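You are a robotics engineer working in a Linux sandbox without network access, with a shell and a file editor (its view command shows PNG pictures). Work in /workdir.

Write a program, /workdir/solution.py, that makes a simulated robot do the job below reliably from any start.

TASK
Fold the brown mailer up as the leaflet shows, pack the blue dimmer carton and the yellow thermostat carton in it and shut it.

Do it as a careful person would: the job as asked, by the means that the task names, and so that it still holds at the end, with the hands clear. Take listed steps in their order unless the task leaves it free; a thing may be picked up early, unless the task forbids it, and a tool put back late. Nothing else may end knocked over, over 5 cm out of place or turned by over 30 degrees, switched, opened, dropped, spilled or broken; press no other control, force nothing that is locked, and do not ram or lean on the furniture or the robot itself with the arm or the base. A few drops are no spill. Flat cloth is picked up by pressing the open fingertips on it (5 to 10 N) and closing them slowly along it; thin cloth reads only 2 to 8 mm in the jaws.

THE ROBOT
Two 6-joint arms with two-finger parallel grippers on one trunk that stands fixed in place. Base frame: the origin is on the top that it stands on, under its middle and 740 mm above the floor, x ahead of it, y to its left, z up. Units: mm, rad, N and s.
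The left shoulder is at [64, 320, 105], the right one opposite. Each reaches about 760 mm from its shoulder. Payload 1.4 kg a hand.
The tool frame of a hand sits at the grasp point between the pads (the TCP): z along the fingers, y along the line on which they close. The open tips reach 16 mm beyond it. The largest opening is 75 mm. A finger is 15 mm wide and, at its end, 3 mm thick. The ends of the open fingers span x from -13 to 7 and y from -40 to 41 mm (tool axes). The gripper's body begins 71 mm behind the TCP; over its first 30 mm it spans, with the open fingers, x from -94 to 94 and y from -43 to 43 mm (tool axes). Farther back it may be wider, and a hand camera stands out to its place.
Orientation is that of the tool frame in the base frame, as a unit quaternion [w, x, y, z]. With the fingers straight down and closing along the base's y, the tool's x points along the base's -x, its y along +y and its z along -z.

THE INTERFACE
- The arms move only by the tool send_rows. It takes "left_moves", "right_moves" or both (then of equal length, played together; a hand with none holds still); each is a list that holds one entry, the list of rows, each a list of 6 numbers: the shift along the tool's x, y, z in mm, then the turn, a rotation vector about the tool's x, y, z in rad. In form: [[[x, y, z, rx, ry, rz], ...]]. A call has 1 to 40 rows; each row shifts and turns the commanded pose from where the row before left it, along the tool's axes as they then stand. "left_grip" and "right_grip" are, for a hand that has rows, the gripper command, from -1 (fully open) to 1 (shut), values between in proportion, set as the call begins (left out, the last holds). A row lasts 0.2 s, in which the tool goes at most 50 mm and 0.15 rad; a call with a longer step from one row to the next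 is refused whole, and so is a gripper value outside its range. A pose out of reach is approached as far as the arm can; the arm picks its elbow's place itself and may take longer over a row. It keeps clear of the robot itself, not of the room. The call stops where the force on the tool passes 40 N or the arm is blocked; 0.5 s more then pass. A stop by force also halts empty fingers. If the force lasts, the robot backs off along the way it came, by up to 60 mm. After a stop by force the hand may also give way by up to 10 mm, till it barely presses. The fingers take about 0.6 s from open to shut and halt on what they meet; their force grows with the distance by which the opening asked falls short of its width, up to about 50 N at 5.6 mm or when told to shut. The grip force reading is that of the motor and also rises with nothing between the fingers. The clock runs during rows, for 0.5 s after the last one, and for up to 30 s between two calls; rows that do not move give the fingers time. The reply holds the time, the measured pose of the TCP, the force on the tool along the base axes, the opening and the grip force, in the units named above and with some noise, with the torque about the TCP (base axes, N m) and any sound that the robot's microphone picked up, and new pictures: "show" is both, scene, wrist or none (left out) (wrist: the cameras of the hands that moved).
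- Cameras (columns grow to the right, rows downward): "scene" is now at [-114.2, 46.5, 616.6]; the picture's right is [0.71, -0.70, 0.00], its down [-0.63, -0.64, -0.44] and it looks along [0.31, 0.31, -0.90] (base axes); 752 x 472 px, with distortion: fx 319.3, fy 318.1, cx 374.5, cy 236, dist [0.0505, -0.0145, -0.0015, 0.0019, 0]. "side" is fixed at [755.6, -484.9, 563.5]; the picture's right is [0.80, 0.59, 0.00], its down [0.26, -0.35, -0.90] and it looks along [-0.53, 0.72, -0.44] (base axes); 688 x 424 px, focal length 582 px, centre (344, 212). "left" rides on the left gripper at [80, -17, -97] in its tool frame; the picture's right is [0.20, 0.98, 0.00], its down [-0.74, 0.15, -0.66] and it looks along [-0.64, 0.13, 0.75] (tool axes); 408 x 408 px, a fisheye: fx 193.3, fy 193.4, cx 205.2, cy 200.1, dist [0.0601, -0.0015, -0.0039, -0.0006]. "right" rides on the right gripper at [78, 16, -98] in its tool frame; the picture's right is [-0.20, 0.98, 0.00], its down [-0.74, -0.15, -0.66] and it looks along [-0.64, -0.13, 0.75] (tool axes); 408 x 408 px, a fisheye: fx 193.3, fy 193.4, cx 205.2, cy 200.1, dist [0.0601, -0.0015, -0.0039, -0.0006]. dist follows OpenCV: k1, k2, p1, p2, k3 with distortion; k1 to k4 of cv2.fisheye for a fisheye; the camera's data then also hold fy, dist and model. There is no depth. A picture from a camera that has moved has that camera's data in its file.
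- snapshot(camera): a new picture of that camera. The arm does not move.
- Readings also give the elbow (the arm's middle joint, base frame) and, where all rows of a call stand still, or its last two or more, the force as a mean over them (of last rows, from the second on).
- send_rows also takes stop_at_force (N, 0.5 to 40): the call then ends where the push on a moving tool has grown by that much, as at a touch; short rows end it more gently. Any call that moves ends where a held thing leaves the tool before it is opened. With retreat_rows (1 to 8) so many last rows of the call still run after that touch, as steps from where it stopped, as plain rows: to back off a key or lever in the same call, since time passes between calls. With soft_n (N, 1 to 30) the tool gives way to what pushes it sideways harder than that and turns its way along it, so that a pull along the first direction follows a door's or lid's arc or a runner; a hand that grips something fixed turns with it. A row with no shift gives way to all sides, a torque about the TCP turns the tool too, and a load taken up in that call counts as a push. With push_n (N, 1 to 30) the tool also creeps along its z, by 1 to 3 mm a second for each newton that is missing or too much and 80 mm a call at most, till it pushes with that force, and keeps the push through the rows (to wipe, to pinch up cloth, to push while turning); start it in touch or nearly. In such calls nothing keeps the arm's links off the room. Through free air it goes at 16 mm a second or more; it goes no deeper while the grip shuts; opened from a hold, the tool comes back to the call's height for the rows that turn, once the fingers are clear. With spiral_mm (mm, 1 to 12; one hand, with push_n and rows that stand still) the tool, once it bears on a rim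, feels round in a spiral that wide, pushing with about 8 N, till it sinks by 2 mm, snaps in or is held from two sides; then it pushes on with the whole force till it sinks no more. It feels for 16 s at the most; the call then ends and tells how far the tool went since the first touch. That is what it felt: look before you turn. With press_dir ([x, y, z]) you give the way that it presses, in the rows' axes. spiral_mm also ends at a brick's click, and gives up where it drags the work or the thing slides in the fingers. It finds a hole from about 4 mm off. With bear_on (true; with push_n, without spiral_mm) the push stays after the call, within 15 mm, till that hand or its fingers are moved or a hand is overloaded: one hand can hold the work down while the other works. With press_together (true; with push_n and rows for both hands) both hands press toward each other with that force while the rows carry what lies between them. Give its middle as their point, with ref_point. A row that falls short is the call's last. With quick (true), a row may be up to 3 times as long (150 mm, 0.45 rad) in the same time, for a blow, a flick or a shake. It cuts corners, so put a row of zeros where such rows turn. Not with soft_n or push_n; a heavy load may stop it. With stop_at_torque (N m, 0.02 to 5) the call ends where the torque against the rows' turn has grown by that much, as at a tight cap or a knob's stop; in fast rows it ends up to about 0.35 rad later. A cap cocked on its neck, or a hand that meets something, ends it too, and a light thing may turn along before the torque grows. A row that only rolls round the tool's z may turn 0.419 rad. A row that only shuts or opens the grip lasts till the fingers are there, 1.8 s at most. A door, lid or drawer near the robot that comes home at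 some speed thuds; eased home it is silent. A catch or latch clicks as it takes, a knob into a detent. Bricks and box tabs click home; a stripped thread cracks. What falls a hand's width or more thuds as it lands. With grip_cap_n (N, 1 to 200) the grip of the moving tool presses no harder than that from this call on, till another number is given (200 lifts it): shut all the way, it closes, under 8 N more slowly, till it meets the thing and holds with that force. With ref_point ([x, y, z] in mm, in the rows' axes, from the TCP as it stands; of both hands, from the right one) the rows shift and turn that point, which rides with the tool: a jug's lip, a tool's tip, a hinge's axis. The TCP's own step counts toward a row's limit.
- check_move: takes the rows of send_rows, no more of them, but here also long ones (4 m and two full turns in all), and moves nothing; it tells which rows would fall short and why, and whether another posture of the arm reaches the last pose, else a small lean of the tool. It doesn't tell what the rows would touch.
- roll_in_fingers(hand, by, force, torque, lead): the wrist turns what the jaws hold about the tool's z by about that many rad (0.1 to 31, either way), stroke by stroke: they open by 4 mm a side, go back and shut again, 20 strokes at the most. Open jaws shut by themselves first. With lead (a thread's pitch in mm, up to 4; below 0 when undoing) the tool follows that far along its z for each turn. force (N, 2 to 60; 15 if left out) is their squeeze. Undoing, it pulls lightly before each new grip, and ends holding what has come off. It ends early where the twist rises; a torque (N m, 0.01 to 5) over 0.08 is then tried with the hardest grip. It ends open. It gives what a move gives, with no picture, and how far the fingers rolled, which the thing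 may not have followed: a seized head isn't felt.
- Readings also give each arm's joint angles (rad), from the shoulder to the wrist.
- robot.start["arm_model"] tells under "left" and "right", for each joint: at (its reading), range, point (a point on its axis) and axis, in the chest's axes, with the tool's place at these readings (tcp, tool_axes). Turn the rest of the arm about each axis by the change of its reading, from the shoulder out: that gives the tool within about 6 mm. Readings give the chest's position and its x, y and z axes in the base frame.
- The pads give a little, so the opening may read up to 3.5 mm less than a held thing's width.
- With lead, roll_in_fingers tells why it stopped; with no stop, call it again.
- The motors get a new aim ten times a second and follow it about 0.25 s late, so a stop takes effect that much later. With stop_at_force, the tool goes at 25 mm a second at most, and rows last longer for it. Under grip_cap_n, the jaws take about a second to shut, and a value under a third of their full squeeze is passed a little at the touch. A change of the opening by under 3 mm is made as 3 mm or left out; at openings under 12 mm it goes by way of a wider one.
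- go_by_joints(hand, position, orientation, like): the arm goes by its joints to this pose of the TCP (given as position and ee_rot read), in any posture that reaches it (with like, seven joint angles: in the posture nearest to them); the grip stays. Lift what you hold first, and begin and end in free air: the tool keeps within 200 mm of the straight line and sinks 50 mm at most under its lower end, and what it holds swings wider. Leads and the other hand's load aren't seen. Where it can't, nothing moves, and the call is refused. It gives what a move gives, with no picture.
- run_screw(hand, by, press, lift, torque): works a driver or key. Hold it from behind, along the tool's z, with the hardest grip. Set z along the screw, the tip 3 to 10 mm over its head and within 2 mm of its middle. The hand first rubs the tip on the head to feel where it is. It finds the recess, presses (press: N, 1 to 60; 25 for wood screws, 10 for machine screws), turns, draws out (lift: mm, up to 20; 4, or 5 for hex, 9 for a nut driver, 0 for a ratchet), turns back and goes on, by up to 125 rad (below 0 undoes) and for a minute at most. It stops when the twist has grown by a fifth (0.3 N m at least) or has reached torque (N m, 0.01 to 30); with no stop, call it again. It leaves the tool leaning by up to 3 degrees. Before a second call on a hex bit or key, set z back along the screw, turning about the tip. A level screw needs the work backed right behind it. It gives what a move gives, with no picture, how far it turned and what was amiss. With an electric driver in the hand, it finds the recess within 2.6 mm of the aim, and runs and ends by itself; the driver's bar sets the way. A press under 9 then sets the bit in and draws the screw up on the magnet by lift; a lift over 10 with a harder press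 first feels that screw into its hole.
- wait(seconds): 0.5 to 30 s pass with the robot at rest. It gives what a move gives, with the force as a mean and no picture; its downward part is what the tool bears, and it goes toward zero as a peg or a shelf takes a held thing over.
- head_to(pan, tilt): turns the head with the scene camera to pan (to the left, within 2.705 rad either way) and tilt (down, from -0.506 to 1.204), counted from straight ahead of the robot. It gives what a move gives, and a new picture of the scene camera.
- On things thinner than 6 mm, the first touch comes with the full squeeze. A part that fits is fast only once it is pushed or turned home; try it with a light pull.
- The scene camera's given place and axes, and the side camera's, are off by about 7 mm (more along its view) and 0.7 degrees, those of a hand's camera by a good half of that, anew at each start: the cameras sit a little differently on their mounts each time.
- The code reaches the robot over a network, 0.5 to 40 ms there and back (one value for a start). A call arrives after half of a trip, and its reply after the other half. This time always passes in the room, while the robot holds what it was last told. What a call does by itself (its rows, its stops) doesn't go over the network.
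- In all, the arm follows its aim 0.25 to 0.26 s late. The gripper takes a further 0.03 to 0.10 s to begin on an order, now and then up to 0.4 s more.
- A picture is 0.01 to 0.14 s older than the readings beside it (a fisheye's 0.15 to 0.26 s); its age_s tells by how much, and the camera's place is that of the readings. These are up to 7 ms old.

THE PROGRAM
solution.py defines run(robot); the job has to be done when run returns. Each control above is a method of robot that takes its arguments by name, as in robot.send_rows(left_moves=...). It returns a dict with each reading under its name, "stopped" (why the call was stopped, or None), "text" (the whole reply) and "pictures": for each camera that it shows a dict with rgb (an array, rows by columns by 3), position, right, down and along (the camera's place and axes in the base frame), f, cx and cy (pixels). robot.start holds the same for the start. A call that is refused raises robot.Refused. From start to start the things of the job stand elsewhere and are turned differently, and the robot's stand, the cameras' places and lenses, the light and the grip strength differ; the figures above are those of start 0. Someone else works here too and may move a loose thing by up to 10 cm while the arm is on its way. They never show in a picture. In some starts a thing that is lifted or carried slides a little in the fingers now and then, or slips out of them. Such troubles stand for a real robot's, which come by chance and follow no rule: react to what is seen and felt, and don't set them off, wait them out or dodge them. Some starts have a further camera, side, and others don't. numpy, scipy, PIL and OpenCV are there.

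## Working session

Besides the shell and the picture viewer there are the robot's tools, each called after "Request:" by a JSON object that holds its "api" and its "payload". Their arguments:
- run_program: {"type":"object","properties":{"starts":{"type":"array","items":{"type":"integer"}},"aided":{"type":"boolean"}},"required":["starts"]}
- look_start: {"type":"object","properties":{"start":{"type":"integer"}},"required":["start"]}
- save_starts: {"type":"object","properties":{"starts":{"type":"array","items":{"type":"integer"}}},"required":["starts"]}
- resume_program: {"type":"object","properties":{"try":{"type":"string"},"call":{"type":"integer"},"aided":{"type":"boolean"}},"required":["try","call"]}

Start 0 reads:
t: 0.0
left_position: [82.8, 642.7, 108.5]
left_ee_rot: [-0.006, -0.004, 1.0, -0.001]
left_wrist_force: [0.0, 0.5, 0.4]
left_moment: [0.0, 0.0, 0.0]
left_gripper_width: 75.0
left_gripper_force: 0.0
left_joint angles: [-1.372, 0.302, 0.0, 1.545, 1.3, 1.583, -1.365]
left_elbow: [79.0, 396.0, 357.0]
right_position: [398.3, -296.4, 119.3]
right_ee_rot: [-0.015, 0.001, 1.0, 0.003]
right_wrist_force: [-0.2, -0.3, 0.5]
right_moment: [0.0, -0.02, -0.05]
right_gripper_width: 75.0
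right_gripper_force: 0.1
right_joint angles: [0.007, 0.463, 0.0, 1.281, 1.428, 1.564, 0.009]
right_elbow: [197.9, -299.0, 341.2]
chest position: [0.1, -0.0, 104.9]
chest axes: [[1.0, 0.0, 0.0], [0.0, 1.0, 0.0], [0.0, 0.0, 1.0]]
head pan, tilt: [0.792, 1.119]
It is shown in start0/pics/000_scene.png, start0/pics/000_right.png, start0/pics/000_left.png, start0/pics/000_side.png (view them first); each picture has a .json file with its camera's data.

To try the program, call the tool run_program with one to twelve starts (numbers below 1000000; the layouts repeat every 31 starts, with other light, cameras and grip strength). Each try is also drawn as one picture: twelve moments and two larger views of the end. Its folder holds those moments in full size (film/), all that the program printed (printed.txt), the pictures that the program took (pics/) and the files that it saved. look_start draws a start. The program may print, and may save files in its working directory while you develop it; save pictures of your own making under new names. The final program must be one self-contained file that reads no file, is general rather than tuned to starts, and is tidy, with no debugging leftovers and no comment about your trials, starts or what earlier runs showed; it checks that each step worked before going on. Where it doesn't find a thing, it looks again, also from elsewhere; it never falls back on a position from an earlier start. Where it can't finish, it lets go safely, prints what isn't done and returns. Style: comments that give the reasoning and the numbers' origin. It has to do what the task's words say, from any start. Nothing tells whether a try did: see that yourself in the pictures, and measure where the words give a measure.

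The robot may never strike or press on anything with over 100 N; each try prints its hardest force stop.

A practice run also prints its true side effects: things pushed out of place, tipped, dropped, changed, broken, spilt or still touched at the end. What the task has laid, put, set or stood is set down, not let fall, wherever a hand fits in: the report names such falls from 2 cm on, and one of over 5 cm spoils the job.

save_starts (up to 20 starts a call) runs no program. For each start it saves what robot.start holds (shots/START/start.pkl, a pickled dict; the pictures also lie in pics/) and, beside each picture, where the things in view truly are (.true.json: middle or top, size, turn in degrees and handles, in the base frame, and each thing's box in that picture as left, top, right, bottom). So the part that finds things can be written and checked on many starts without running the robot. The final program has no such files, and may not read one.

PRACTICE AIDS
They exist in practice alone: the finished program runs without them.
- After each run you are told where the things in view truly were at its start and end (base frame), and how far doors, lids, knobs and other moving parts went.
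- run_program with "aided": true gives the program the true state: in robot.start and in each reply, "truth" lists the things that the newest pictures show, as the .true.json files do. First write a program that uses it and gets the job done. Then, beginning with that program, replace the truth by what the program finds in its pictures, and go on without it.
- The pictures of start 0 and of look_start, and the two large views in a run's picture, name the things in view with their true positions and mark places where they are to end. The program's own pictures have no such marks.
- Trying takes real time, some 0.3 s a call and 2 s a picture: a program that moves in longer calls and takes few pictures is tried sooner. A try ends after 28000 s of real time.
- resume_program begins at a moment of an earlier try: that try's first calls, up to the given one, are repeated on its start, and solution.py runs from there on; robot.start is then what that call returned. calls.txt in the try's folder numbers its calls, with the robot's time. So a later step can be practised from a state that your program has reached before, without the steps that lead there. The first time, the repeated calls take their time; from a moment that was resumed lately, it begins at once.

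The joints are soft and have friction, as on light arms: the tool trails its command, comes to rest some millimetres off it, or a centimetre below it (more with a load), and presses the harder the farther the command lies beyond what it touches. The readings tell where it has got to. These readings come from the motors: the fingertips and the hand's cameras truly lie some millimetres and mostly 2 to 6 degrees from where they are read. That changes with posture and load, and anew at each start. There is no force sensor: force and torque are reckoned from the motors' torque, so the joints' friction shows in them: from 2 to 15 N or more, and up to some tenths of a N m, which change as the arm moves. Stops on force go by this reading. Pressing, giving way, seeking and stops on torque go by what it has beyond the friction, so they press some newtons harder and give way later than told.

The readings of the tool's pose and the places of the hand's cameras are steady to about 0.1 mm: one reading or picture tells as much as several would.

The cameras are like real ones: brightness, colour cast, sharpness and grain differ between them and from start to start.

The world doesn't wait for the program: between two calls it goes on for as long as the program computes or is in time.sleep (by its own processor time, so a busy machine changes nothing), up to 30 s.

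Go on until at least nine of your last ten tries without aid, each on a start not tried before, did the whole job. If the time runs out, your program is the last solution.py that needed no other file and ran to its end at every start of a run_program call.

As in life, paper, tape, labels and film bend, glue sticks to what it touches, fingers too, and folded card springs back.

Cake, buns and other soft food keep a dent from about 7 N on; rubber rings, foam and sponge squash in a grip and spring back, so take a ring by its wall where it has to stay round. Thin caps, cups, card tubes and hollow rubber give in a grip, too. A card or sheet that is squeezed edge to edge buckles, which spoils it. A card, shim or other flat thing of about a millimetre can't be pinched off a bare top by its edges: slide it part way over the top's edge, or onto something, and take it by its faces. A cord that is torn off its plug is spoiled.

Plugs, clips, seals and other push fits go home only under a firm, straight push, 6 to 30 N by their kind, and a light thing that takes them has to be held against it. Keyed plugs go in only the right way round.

```bash
cd /workdir; ls -laR . | head -50; cat start0/pics/*.json; nproc; free -g; python3 --version; pip list 2>/dev/null
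```

```text
.:
total 16
drwxr-xr-x  4 agent agent 4096 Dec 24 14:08 .
drwxr-xr-x 22 root  root  4096 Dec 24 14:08 ..
drwxr-xr-x  2 agent agent 4096 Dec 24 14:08 pics
drwxr-xr-x  3 agent agent 4096 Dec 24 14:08 start0

./pics:
total 8
drwxr-xr-x 2 agent agent 4096 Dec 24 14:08 .
drwxr-xr-x 4 agent agent 4096 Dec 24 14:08 ..

./start0:
total 12
drwxr-xr-x 3 agent agent 4096 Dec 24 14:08 .
drwxr-xr-x 4 agent agent 4096 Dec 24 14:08 ..
drwxr-xr-x 2 agent agent 4096 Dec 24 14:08 pics

./start0/pics:
total 1304
drwxr-xr-x 2 agent agent   4096 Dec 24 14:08 .
drwxr-xr-x 3 agent agent   4096 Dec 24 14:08 ..
-rw-r--r-- 1 agent agent    271 Jan  1  1970 000_left.json
-rw-r--r-- 1 agent agent 210078 Jan  1  1970 000_left.png
-rw-r--r-- 1 agent agent    271 Jan  1  1970 000_right.json
-rw-r--r-- 1 agent agent 197830 Jan  1  1970 000_right.png
-rw-r--r-- 1 agent agent    274 Jan  1  1970 000_scene.json
-rw-r--r-- 1 agent agent 488920 Jan  1  1970 000_scene.png
-rw-r--r-- 1 agent agent    194 Jan  1  1970 000_side.json
-rw-r--r-- 1 agent agent 404136 Jan  1  1970 000_side.png
{"position": [5.2, 624.4, 205.8], "right": [-0.2107, 0.9776, 0.0008], "down": [0.7463, 0.1604, 0.6459], "along": [0.6313, 0.1367, -0.7634], "f": 193.3, "cx": 205.2, "cy": 200.1, "fy": 193.4, "dist": [0.0601, -0.0015, -0.0039, -0.0006], "model": "fisheye", "age_s": 0.182}{"position": [321.4, -280.3, 220.0], "right": [0.2035, 0.9791, -0.0], "down": [0.7587, -0.1576, 0.6321], "along": [0.6188, -0.1286, -0.775], "f": 193.3, "cx": 205.2, "cy": 200.1, "fy": 193.4, "dist": [0.0601, -0.0015, -0.0039, -0.0006], "model": "fisheye", "age_s": 0.22}{"position": [-114.2, 46.5, 616.6], "right": [0.7118, -0.7024, 0.0], "down": [-0.6321, -0.6406, -0.4361], "along": [0.3063, 0.3104, -0.8999], "f": 319.3, "cx": 374.5, "cy": 236.0,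 "fy": 318.1, "dist": [0.0505, -0.0145, -0.0015, 0.0019, 0], "model": "radial", "age_s": 0.035}{"position": [755.6, -484.9, 563.5], "right": [0.8043, 0.5942, 0.0], "down": [0.2614, -0.3539, -0.898], "along": [-0.5336, 0.7223, -0.4399], "f": 582.5, "cx": 344.0, "cy": 212.0, "age_s": 0.091}2
               total        used        free      shared  buff/cache   available
Mem:               3           0           3           0           0           3
Swap:              0           0           0
Python 3.13.15
```

View /workdir/start0/pics/000_scene.png

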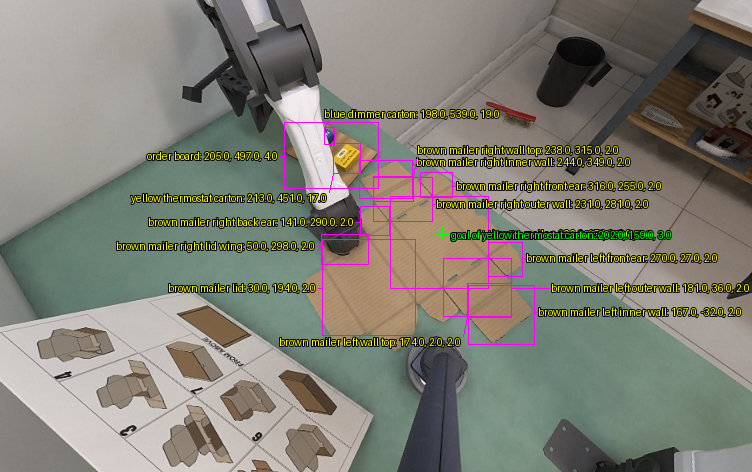

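View /workdir/start0/pics/000_side.png

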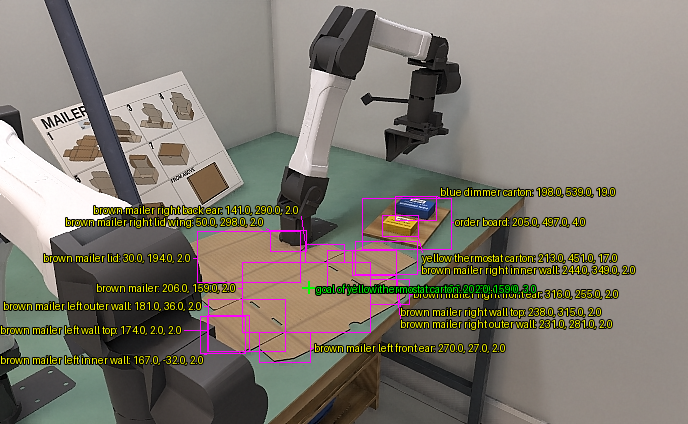

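View /workdir/start0/pics/000_left.png

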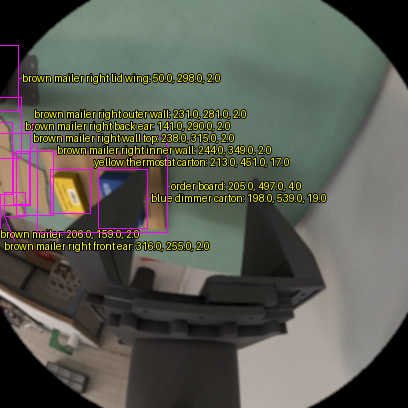

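View /workdir/start0/pics/000_right.png

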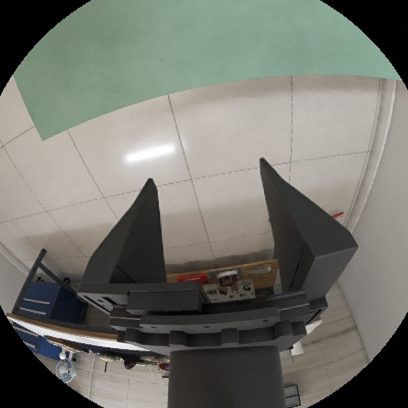

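Request:
{"api": "save_starts", "payload": {"starts": [0,1,2,3,4,5,6,7,8,9,10,11,12,13,14,15,16,17,18,19]}}

```text
shots/0: start.pkl, pics/000_scene.true.json, pics/000_right.true.json, pics/000_left.true.json, pics/000_side.true.json
shots/1: start.pkl, pics/000_scene.true.json, pics/000_right.true.json, pics/000_left.true.json, pics/000_side.true.json
shots/2: start.pkl, pics/000_scene.true.json, pics/000_right.true.json, pics/000_left.true.json, pics/000_side.true.json
shots/3: start.pkl, pics/000_scene.true.json, pics/000_right.true.json, pics/000_left.true.json, pics/000_side.true.json
shots/4: start.pkl, pics/000_scene.true.json, pics/000_right.true.json, pics/000_left.true.json, pics/000_side.true.json
shots/5: start.pkl, pics/000_scene.true.json, pics/000_right.true.json, pics/000_left.true.json, pics/000_side.true.json
shots/6: start.pkl, pics/000_scene.true.json, pics/000_right.true.json, pics/000_left.true.json, pics/000_side.true.json
shots/7: start.pkl, pics/000_scene.true.json, pics/000_right.true.json, pics/000_left.true.json, pics/000_side.true.json
shots/8: start.pkl, pics/000_scene.true.json, pics/000_right.true.json, pics/000_left.true.json, pics/000_side.true.json
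shots/9: start.pkl, pics/000_scene.true.json, pics/000_right.true.json, pics/000_left.true.json, pics/000_side.true.json
shots/10: start.pkl, pics/000_scene.true.json, pics/000_right.true.json, pics/000_left.true.json, pics/000_side.true.json
shots/11: start.pkl, pics/000_scene.true.json, pics/000_right.true.json, pics/000_left.true.json, pics/000_side.true.json
shots/12: start.pkl, pics/000_scene.true.json, pics/000_right.true.json, pics/000_left.true.json, pics/000_side.true.json
shots/13: start.pkl, pics/000_scene.true.json, pics/000_right.true.json, pics/000_left.true.json, pics/000_side.true.json
shots/14: start.pkl, pics/000_scene.true.json, pics/000_right.true.json, pics/000_left.true.json, pics/000_side.true.json
shots/15: start.pkl, pics/000_scene.true.json, pics/000_right.true.json, pics/000_left.true.json, pics/000_side.true.json
shots/16: start.pkl, pics/000_scene.true.json, pics/000_right.true.json, pics/000_left.true.json, pics/000_side.true.json
shots/17: start.pkl, pics/000_scene.true.json, pics/000_right.true.json, pics/000_left.true.json, pics/000_side.true.json
shots/18: start.pkl, pics/000_scene.true.json, pics/000_right.true.json, pics/000_left.true.json, pics/000_side.true.json
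shots/19: start.pkl, pics/000_scene.true.json, pics/000_right.true.json, pics/000_left.true.json, pics/000_side.true.json
```

```bash
cd /workdir; ls -R shots | head -40; python3 -c "
import numpy, scipy, cv2, PIL; print(numpy.__version__, scipy.__version__, cv2.__version__, PIL.__version__)
import importlib
for m in ['matplotlib','mujoco','torch','sklearn','skimage','numba']:
    try:
        importlib.import_module(m); print(m,'ok')
    except Exception as e: print(m,'no')
"
```

```text
shots:
0
1
10
11
12
13
14
15
16
17
18
19
2
3
4
5
6
7
8
9

shots/0:
pics
start.pkl

shots/0/pics:
000_left.json
000_left.png
000_left.true.json
000_right.json
000_right.png
000_right.true.json
000_scene.json
000_scene.png
000_scene.true.json
000_side.json
000_side.png
000_side.true.json

2.3.5 1.16.1 4.12.0 12.3.0
matplotlib no
mujoco ok
torch no
sklearn no
skimage no
numba no
```

```bash
cd /workdir; cat shots/0/pics/000_scene.true.json; echo; python3 -c "
import pickle
d=pickle.load(open('shots/0/start.pkl','rb'))
for k,v in d.items():
    if k=='pictures':
        for c,p in v.items(): print(c,{a:(b if a!='rgb' else b.shape) for a,b in p.items()})
    else: print(k,':',v)
"; python3 -c "import mujoco; print(mujoco.__version__)"
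```

```text
{"time_s": 0.0, "things": [{"name": "brown mailer", "centre": [206.0, 159.0, 2.0], "size": [186.0, 118.0, 3.0], "yaw": 79.0, "tilt": 0, "foot_top_z": [0.0, 3.0], "box": [390, 196, 488, 288]}, {"name": "blue dimmer carton", "centre": [198.0, 539.0, 19.0], "size": [75.0, 50.0, 22.0], "yaw": -170.0, "tilt": 0, "foot_top_z": [8.0, 30.0], "box": [324, 127, 334, 144]}, {"name": "brown mailer inside", "top": [202.0, 159.0, 3.0], "size": [142.0, 91.0], "yaw": 79.0}, {"name": "yellow thermostat carton", "centre": [213.0, 451.0, 17.0], "size": [62.0, 42.0, 18.0], "yaw": -170.0, "tilt": 0, "foot_top_z": [8.0, 26.0], "box": [333, 143, 360, 173]}, {"name": "order board", "centre": [205.0, 497.0, 4.0], "size": [130.0, 190.0, 8.0], "yaw": -170.0, "tilt": 0, "foot_top_z": [0.0, 8.0], "box": [284, 122, 378, 188]}, {"name": "brown mailer right inner wall", "centre": [244.0, 349.0, 2.0], "handles": [[249.0, 372.0, 2.0]], "moves": "turns", "axis": [0.98, -0.2, 0.0], "pivot": [238.0, 318.0, 2.0], "now": 0.0, "shut_open": [90.0, 0.0], "box": [359, 160, 412, 198]}, {"name": "brown mailer right lid wing", "centre": [50.0, 298.0, 2.0], "handles": [[43.0, 322.0, 2.0]], "moves": "turns", "axis": [0.98, -0.2, 0.0], "pivot": [48.0, 274.0, 2.0], "now": 0.0, "shut_open": [90.0, 0.0], "box": [321, 234, 368, 264]}, {"name": "brown mailer right back ear", "centre": [141.0, 290.0, 2.0], "handles": [[149.0, 310.0, 2.0]], "moves": "turns", "axis": [0.98, -0.2, 0.0], "pivot": [134.0, 265.0, 2.0], "now": 0.0, "shut_open": [90.0, 0.0], "box": [360, 206, 389, 235]}, {"name": "brown mailer right wall top", "centre": [238.0, 315.0, 2.0], "moves": "turns", "axis": [0.98, -0.2, 0.0], "pivot": [237.0, 312.0, 2.0], "now": 0.0, "shut_open": [90.0, 0.0], "box": [373, 176, 413, 201]}, {"name": "brown mailer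 left front ear", "centre": [270.0, 27.0, 2.0], "handles": [[262.0, 7.0, 2.0]], "moves": "turns", "axis": [-0.98, 0.2, 0.0], "pivot": [277.0, 52.0, 2.0], "now": -0.0, "shut_open": [90.0, 0.0], "box": [488, 242, 522, 276]}, {"name": "brown mailer left inner wall", "centre": [167.0, -32.0, 2.0], "handles": [[162.0, -54.0, 2.0]], "moves": "turns", "axis": [-0.98, 0.2, 0.0], "pivot": [173.0, -1.0, 2.0], "now": 0.0, "shut_open": [90.0, 0.0], "box": [468, 285, 534, 344]}, {"name": "brown mailer right outer wall", "centre": [231.0, 281.0, 2.0], "moves": "turns", "axis": [0.98, -0.2, 0.0], "pivot": [224.0, 250.0, 2.0], "now": -0.0, "shut_open": [90.0, 0.0], "box": [373, 177, 432, 221]}, {"name": "brown mailer left wall top", "centre": [174.0, 2.0, 2.0], "moves": "turns", "axis": [-0.98, 0.2, 0.0], "pivot": [175.0, 5.0, 2.0], "now": 0.0, "shut_open": [90.0, 0.0], "box": [467, 283, 511, 317]}, {"name": "brown mailer left outer wall", "centre": [181.0, 36.0, 2.0], "moves": "turns", "axis": [-0.98, 0.2, 0.0], "pivot": [187.0, 67.0, 2.0], "now": -0.0, "shut_open": [90.0, 0.0], "box": [443, 258, 511, 316]}, {"name": "brown mailer right front ear", "centre": [316.0, 255.0, 2.0], "handles": [[317.0, 276.0, 2.0]], "moves": "turns", "axis": [0.98, -0.2, 0.0], "pivot": [313.0, 229.0, 2.0], "now": -0.0, "shut_open": [90.0, 0.0], "box": [420, 172, 452, 197]}, {"name": "brown mailer lid", "centre": [30.0, 194.0, 2.0], "moves": "turns", "axis": [0.2, 0.98, 0.0], "pivot": [86.0, 183.0, 2.0], "now": -0.0, "shut_open": [90.0, 0.0], "box": [322, 239, 415, 335]}]}
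stopped : None
text : t: 0.0
left_position: [82.8, 642.7, 108.5]
left_ee_rot: [-0.006, -0.004, 1.0, -0.001]
left_wrist_force: [0.0, 0.5, 0.4]
left_moment: [0.0, 0.0, 0.0]
left_gripper_width: 75.0
left_gripper_force: 0.0
left_joint angles: [-1.372, 0.302, 0.0, 1.545, 1.3, 1.583, -1.365]
left_elbow: [79.0, 396.0, 357.0]
right_position: [398.3, -296.4, 119.3]
right_ee_rot: [-0.015, 0.001, 1.0, 0.003]
right_wrist_force: [-0.2, -0.3, 0.5]
right_moment: [0.0, -0.02, -0.05]
right_gripper_width: 75.0
right_gripper_force: 0.1
right_joint angles: [0.007, 0.463, 0.0, 1.281, 1.428, 1.564, 0.009]
right_elbow: [197.9, -299.0, 341.2]
chest position: [0.1, -0.0, 104.9]
chest axes: [[1.0, 0.0, 0.0], [0.0, 1.0, 0.0], [0.0, 0.0, 1.0]]
head pan, tilt: [0.792, 1.119]
t : 0.0
left_position : [82.8, 642.7, 108.5]
left_ee_rot : [-0.006, -0.004, 1.0, -0.001]
left_wrist_force : [0.0, 0.5, 0.4]
left_moment : [0.0, 0.0, 0.0]
left_gripper_width : 75.0
left_gripper_force : 0.0
left_joint angles : [-1.372, 0.302, 0.0, 1.545, 1.3, 1.583, -1.365]
left_elbow : [79.0, 396.0, 357.0]
right_position : [398.3, -296.4, 119.3]
right_ee_rot : [-0.015, 0.001, 1.0, 0.003]
right_wrist_force : [-0.2, -0.3, 0.5]
right_moment : [0.0, -0.02, -0.05]
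right_gripper_width : 75.0
right_gripper_force : 0.1
right_joint angles : [0.007, 0.463, 0.0, 1.281, 1.428, 1.564, 0.009]
right_elbow : [197.9, -299.0, 341.2]
chest position : [0.1, -0.0, 104.9]
chest axes : [[1.0, 0.0, 0.0], [0.0, 1.0, 0.0], [0.0, 0.0, 1.0]]
head pan, tilt : [0.792, 1.119]
scene {'position': array([-114.2,   46.5,  616.6]), 'right': array([ 0.7118, -0.7024,  0.    ]), 'down': array([-0.6321, -0.6406, -0.4361]), 'along': array([ 0.3063,  0.3104, -0.8999]), 'f': 319.3, 'cx': 374.5, 'cy': 236.0, 'fy': 318.1, 'dist': array([ 0.0505, -0.0145, -0.0015,  0.0019,  0.    ]), 'model': 'radial', 'age_s': 0.035, 'rgb': (472, 752, 3)}
right {'position': array([ 321.4, -280.3,  220. ]), 'right': array([ 0.2035,  0.9791, -0.    ]), 'down': array([ 0.7587, -0.1576,  0.6321]), 'along': array([ 0.6188, -0.1286, -0.775 ]), 'f': 193.3, 'cx': 205.2, 'cy': 200.1, 'fy': 193.4, 'dist': array([ 0.0601, -0.0015, -0.0039, -0.0006]), 'model': 'fisheye', 'age_s': 0.22, 'rgb': (408, 408, 3)}
left {'position': array([  5.2, 624.4, 205.8]), 'right': array([-2.107e-01,  9.776e-01,  8.000e-04]), 'down': array([0.7463, 0.1604, 0.6459]), 'along': array([ 0.6313,  0.1367, -0.7634]), 'f': 193.3, 'cx': 205.2, 'cy': 200.1, 'fy': 193.4, 'dist': array([ 0.0601, -0.0015, -0.0039, -0.0006]), 'model': 'fisheye', 'age_s': 0.182, 'rgb': (408, 408, 3)}
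side {'position': array([ 755.6, -484.9,  563.5]), 'right': array([0.8043, 0.5942, 0.    ]), 'down': array([ 0.2614, -0.3539, -0.898 ]), 'along': array([-0.5336,  0.7223, -0.4399]), 'f': 582.5, 'cx': 344.0, 'cy': 212.0, 'age_s': 0.091, 'rgb': (424, 688, 3)}
arm_model : {'left': {'at': [-1.3727, 0.30142, 0.0, 1.54514, 1.3001, 1.58301, -1.36485], 'range': [[-2.58309, 3.01942], [-1.53589, 2.05949], [0.0, 0.0], [0.03491, 3.05433], [-1.53589, 1.53589], [0.03491, 3.10669], [-2.05949, 2.05949]], 'point': [[60.0, 300.0, -40.9], [64.0, 319.6, 0.0], [64.0, 319.6, 0.0], [79.4, 396.4, 252.1], [129.0, 643.6, 243.2], [136.7, 682.0, 169.0], [128.5, 643.2, 133.9]], 'axis': [[0.0, 0.0, -1.0], [-0.9804, 0.1968, 0.0], [0.0, 0.0, 0.0], [-0.9804, 0.1968, 0.0], [-0.9804, 0.1968, 0.0], [0.1968, 0.9804, -0.005], [0.0129, 0.0025, 0.9999]], 'slides': [False, False, False, False, False, False, False], 'tcp': [82.8, 642.5, 3.5], 'tool_axes': [[-0.9999, -0.0078, 0.0129], [-0.0078, 1.0, -0.0024], [-0.0129, -0.0025, -0.9999]]}, 'right': {'at': [0.00716, 0.46286, 0.0, 1.2816, 1.42768, 1.56451, 0.0082], 'range': [[-2.58309, 3.01942], [-1.53589, 2.05949], [0.0, 0.0], [0.03491, 3.05433], [-1.53589, 1.53589], [0.03491, 3.10669], [-2.05949, 2.05949]], 'point': [[60.0, -300.0, -40.9], [80.0, -299.8, 0.0], [80.0, -299.8, 0.0], [197.9, -299.0, 236.3], [449.5, -297.2, 253.0], [486.8, -296.9, 177.9], [446.2, -297.0, 143.8]], 'axis': [[0.0, 0.0, 1.0], [-0.0072, 1.0, 0.0], [0.0, 0.0, 0.0], [-0.0072, 1.0, 0.0], [-0.0072, 1.0, 0.0], [-0.9995, -0.0072, 0.0304], [-0.0305, 0.0061, -0.9995]], 'slides': [False, False, False, False, False, False, False], 'tcp': [398.2, -296.2, 14.2], 'tool_axes': [[-0.9995, 0.001, 0.0305], [0.0012, 1.0, 0.0061], [-0.0305, 0.0061, -0.9995]]}}
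3.10.0
```

```bash
cd /workdir; mkdir -p tmp; python3 -c "
import cv2,numpy as np
ims=[cv2.imread(f'shots/{i}/pics/000_scene.png') for i in range(20)]
print([i.shape for i in ims])
ims=[cv2.resize(i,(752,472)) for i in ims]
for k in range(2):
    cv2.imwrite(f'tmp/m{k}.png',np.vstack([np.hstack(ims[k*6+r*2:k*6+r*2+2]) for r in range(3)]))
"
```

```text
[(472, 752, 3), (472, 752, 3), (472, 752, 3), (472, 752, 3), (472, 752, 3), (472, 752, 3), (472, 752, 3), (472, 752, 3), (472, 752, 3), (472, 752, 3), (472, 752, 3), (472, 752, 3), (472, 752, 3), (472, 752, 3), (472, 752, 3), (472, 752, 3), (472, 752, 3), (472, 752, 3), (472, 752, 3), (472, 752, 3)]
```

View /workdir/tmp/m0.png

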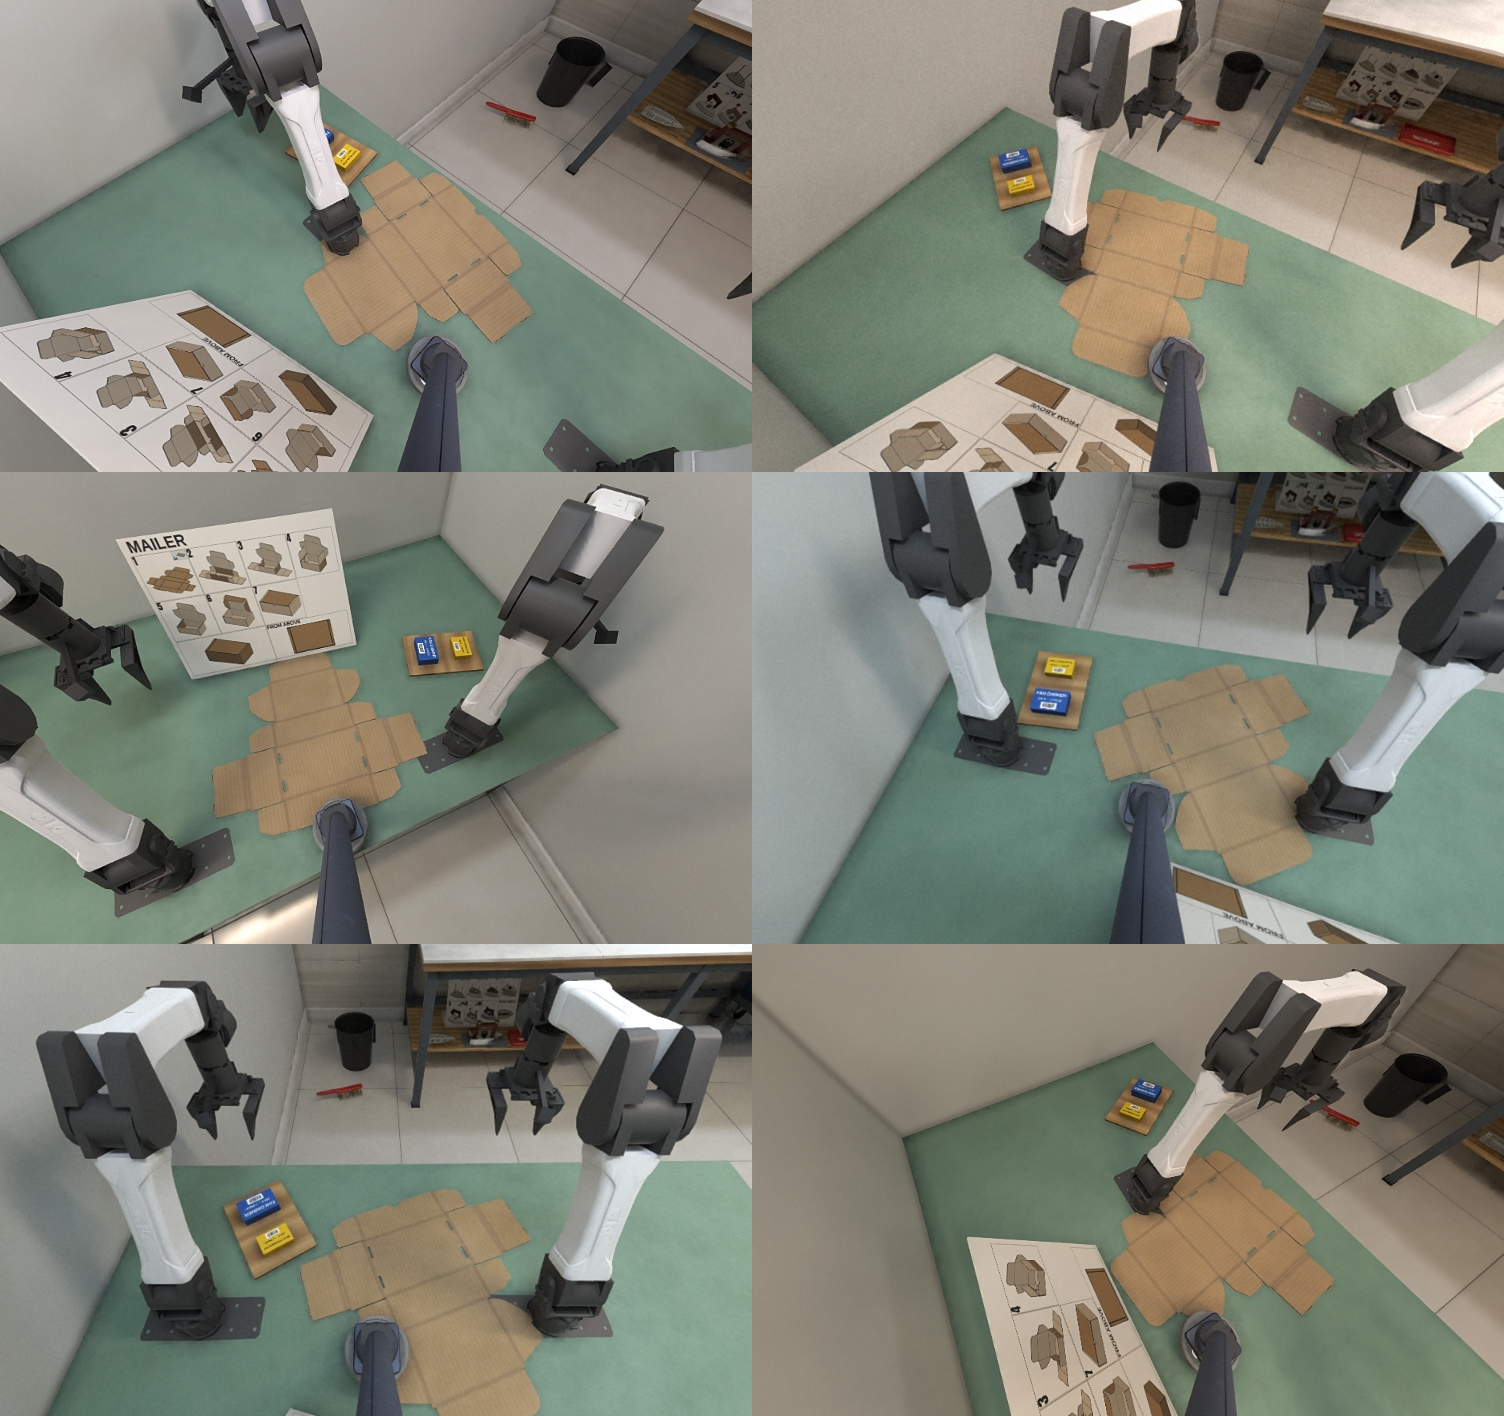

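View /workdir/tmp/m1.png

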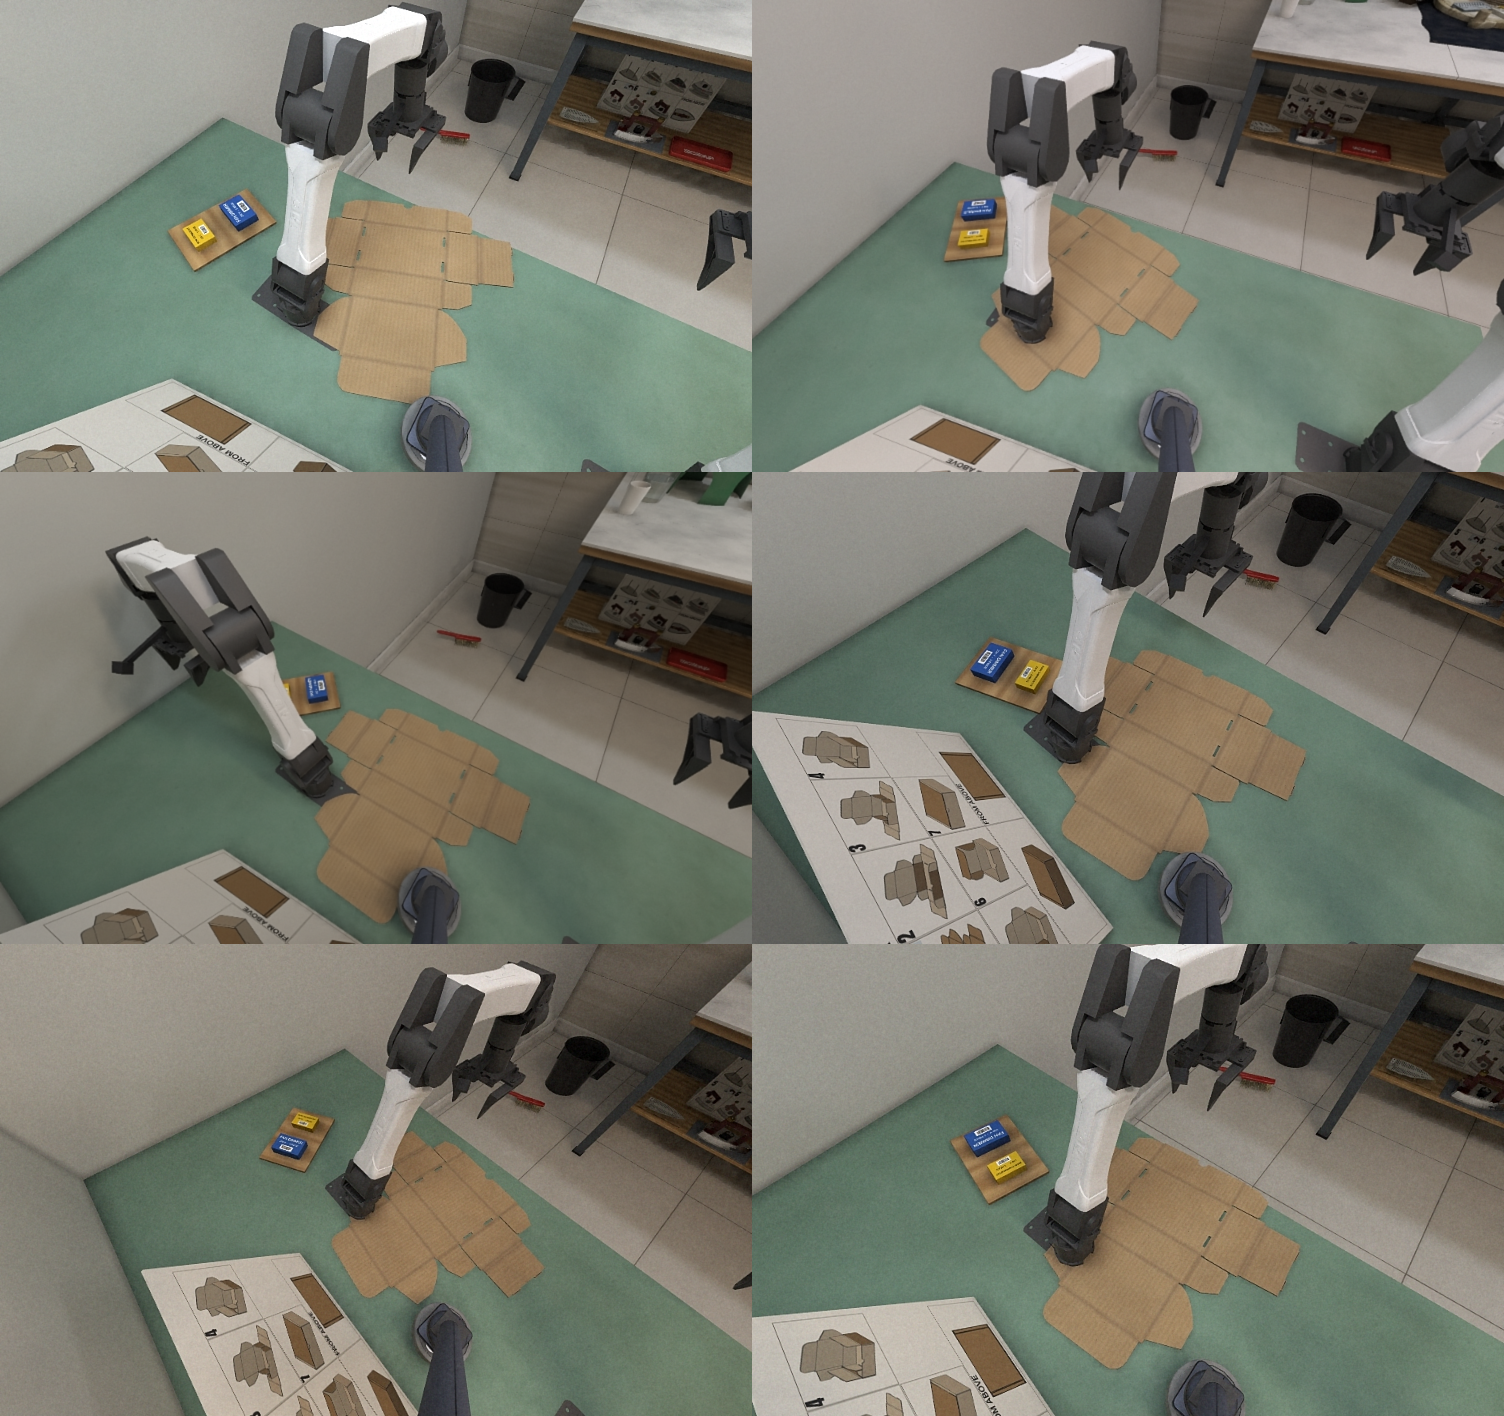

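Request:
{"api": "save_starts", "payload": {"starts": [20,21,22,23,24,25,26,27,28,29,30]}}

```text
shots/20: start.pkl, pics/000_scene.true.json, pics/000_right.true.json, pics/000_left.true.json, pics/000_side.true.json
shots/21: start.pkl, pics/000_scene.true.json, pics/000_right.true.json, pics/000_left.true.json, pics/000_side.true.json
shots/22: start.pkl, pics/000_scene.true.json, pics/000_right.true.json, pics/000_left.true.json, pics/000_side.true.json
shots/23: start.pkl, pics/000_scene.true.json, pics/000_right.true.json, pics/000_left.true.json, pics/000_side.true.json
shots/24: start.pkl, pics/000_scene.true.json, pics/000_right.true.json, pics/000_left.true.json, pics/000_side.true.json
shots/25: start.pkl, pics/000_scene.true.json, pics/000_right.true.json, pics/000_left.true.json, pics/000_side.true.json
shots/26: start.pkl, pics/000_scene.true.json, pics/000_right.true.json, pics/000_left.true.json, pics/000_side.true.json
shots/27: start.pkl, pics/000_scene.true.json, pics/000_right.true.json, pics/000_left.true.json, pics/000_side.true.json
shots/28: start.pkl, pics/000_scene.true.json, pics/000_right.true.json, pics/000_left.true.json, pics/000_side.true.json
shots/29: start.pkl, pics/000_scene.true.json, pics/000_right.true.json, pics/000_left.true.json, pics/000_side.true.json
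shots/30: start.pkl, pics/000_scene.true.json, pics/000_right.true.json, pics/000_left.true.json, pics/000_side.true.json
```

```bash
cd /workdir; cat > tmp/tab.py <<'E'
import json,pickle,numpy as np,glob
for s in range(31):
    T={}
    for f in glob.glob(f'shots/{s}/pics/*.true.json'):
        for t in json.load(open(f))['things']: T[t['name']]=t
    d=pickle.load(open(f'shots/{s}/start.pkl','rb'))
    m=T['brown mailer']
    lid=T.get('brown mailer lid')
    v=np.array(lid['centre'][:2])-m['centre'][:2]
    g=lambda n:(T[n]['centre'][:2],T[n]['size'],T[n]['yaw']) if n in T else None
    print(s,m['centre'],m['size'],m['yaw'],'lid dir',round(np.degrees(np.arctan2(v[1],v[0]))),round(np.hypot(*v)),'B',g('blue dimmer carton'),'Y',g('yellow thermostat carton'),list(d['pictures']), d['arm_model']['left']['point'][0])
names=set()
for f in glob.glob(f'shots/*/pics/*.true.json'):
    for t in json.load(open(f))['things']: names.add(t['name'])
print(names)
E
python3 tmp/tab.py;  python3 -c "
import cv2,numpy as np
ims=[cv2.imread(f'shots/{i}/pics/000_scene.png') for i in range(12,31)]
ims=[cv2.resize(i,(501,315),interpolation=cv2.INTER_AREA) for i in ims]
ims.append(ims[0]*0)
cv2.imwrite(f'tmp/m0.png',np.vstack([np.hstack(ims[r*4:r*4+4]) for r in range(5)]))
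"
```

```text
0 [206.0, 159.0, 2.0] [186.0, 118.0, 3.0] 79.0 lid dir 169 179 B ([198.0, 539.0], [75.0, 50.0, 22.0], -170.0) Y ([213.0, 451.0], [62.0, 42.0, 18.0], -170.0) ['scene', 'right', 'left', 'side'] [60.0, 300.0, -40.9]Traceback (most recent call last):
  File "/workdir/tmp/tab.py", line 9, in <module>
    v=np.array(lid['centre'][:2])-m['centre'][:2]
               ~~~^^^^^^^^^^
TypeError: 'NoneType' object is not subscriptable
```

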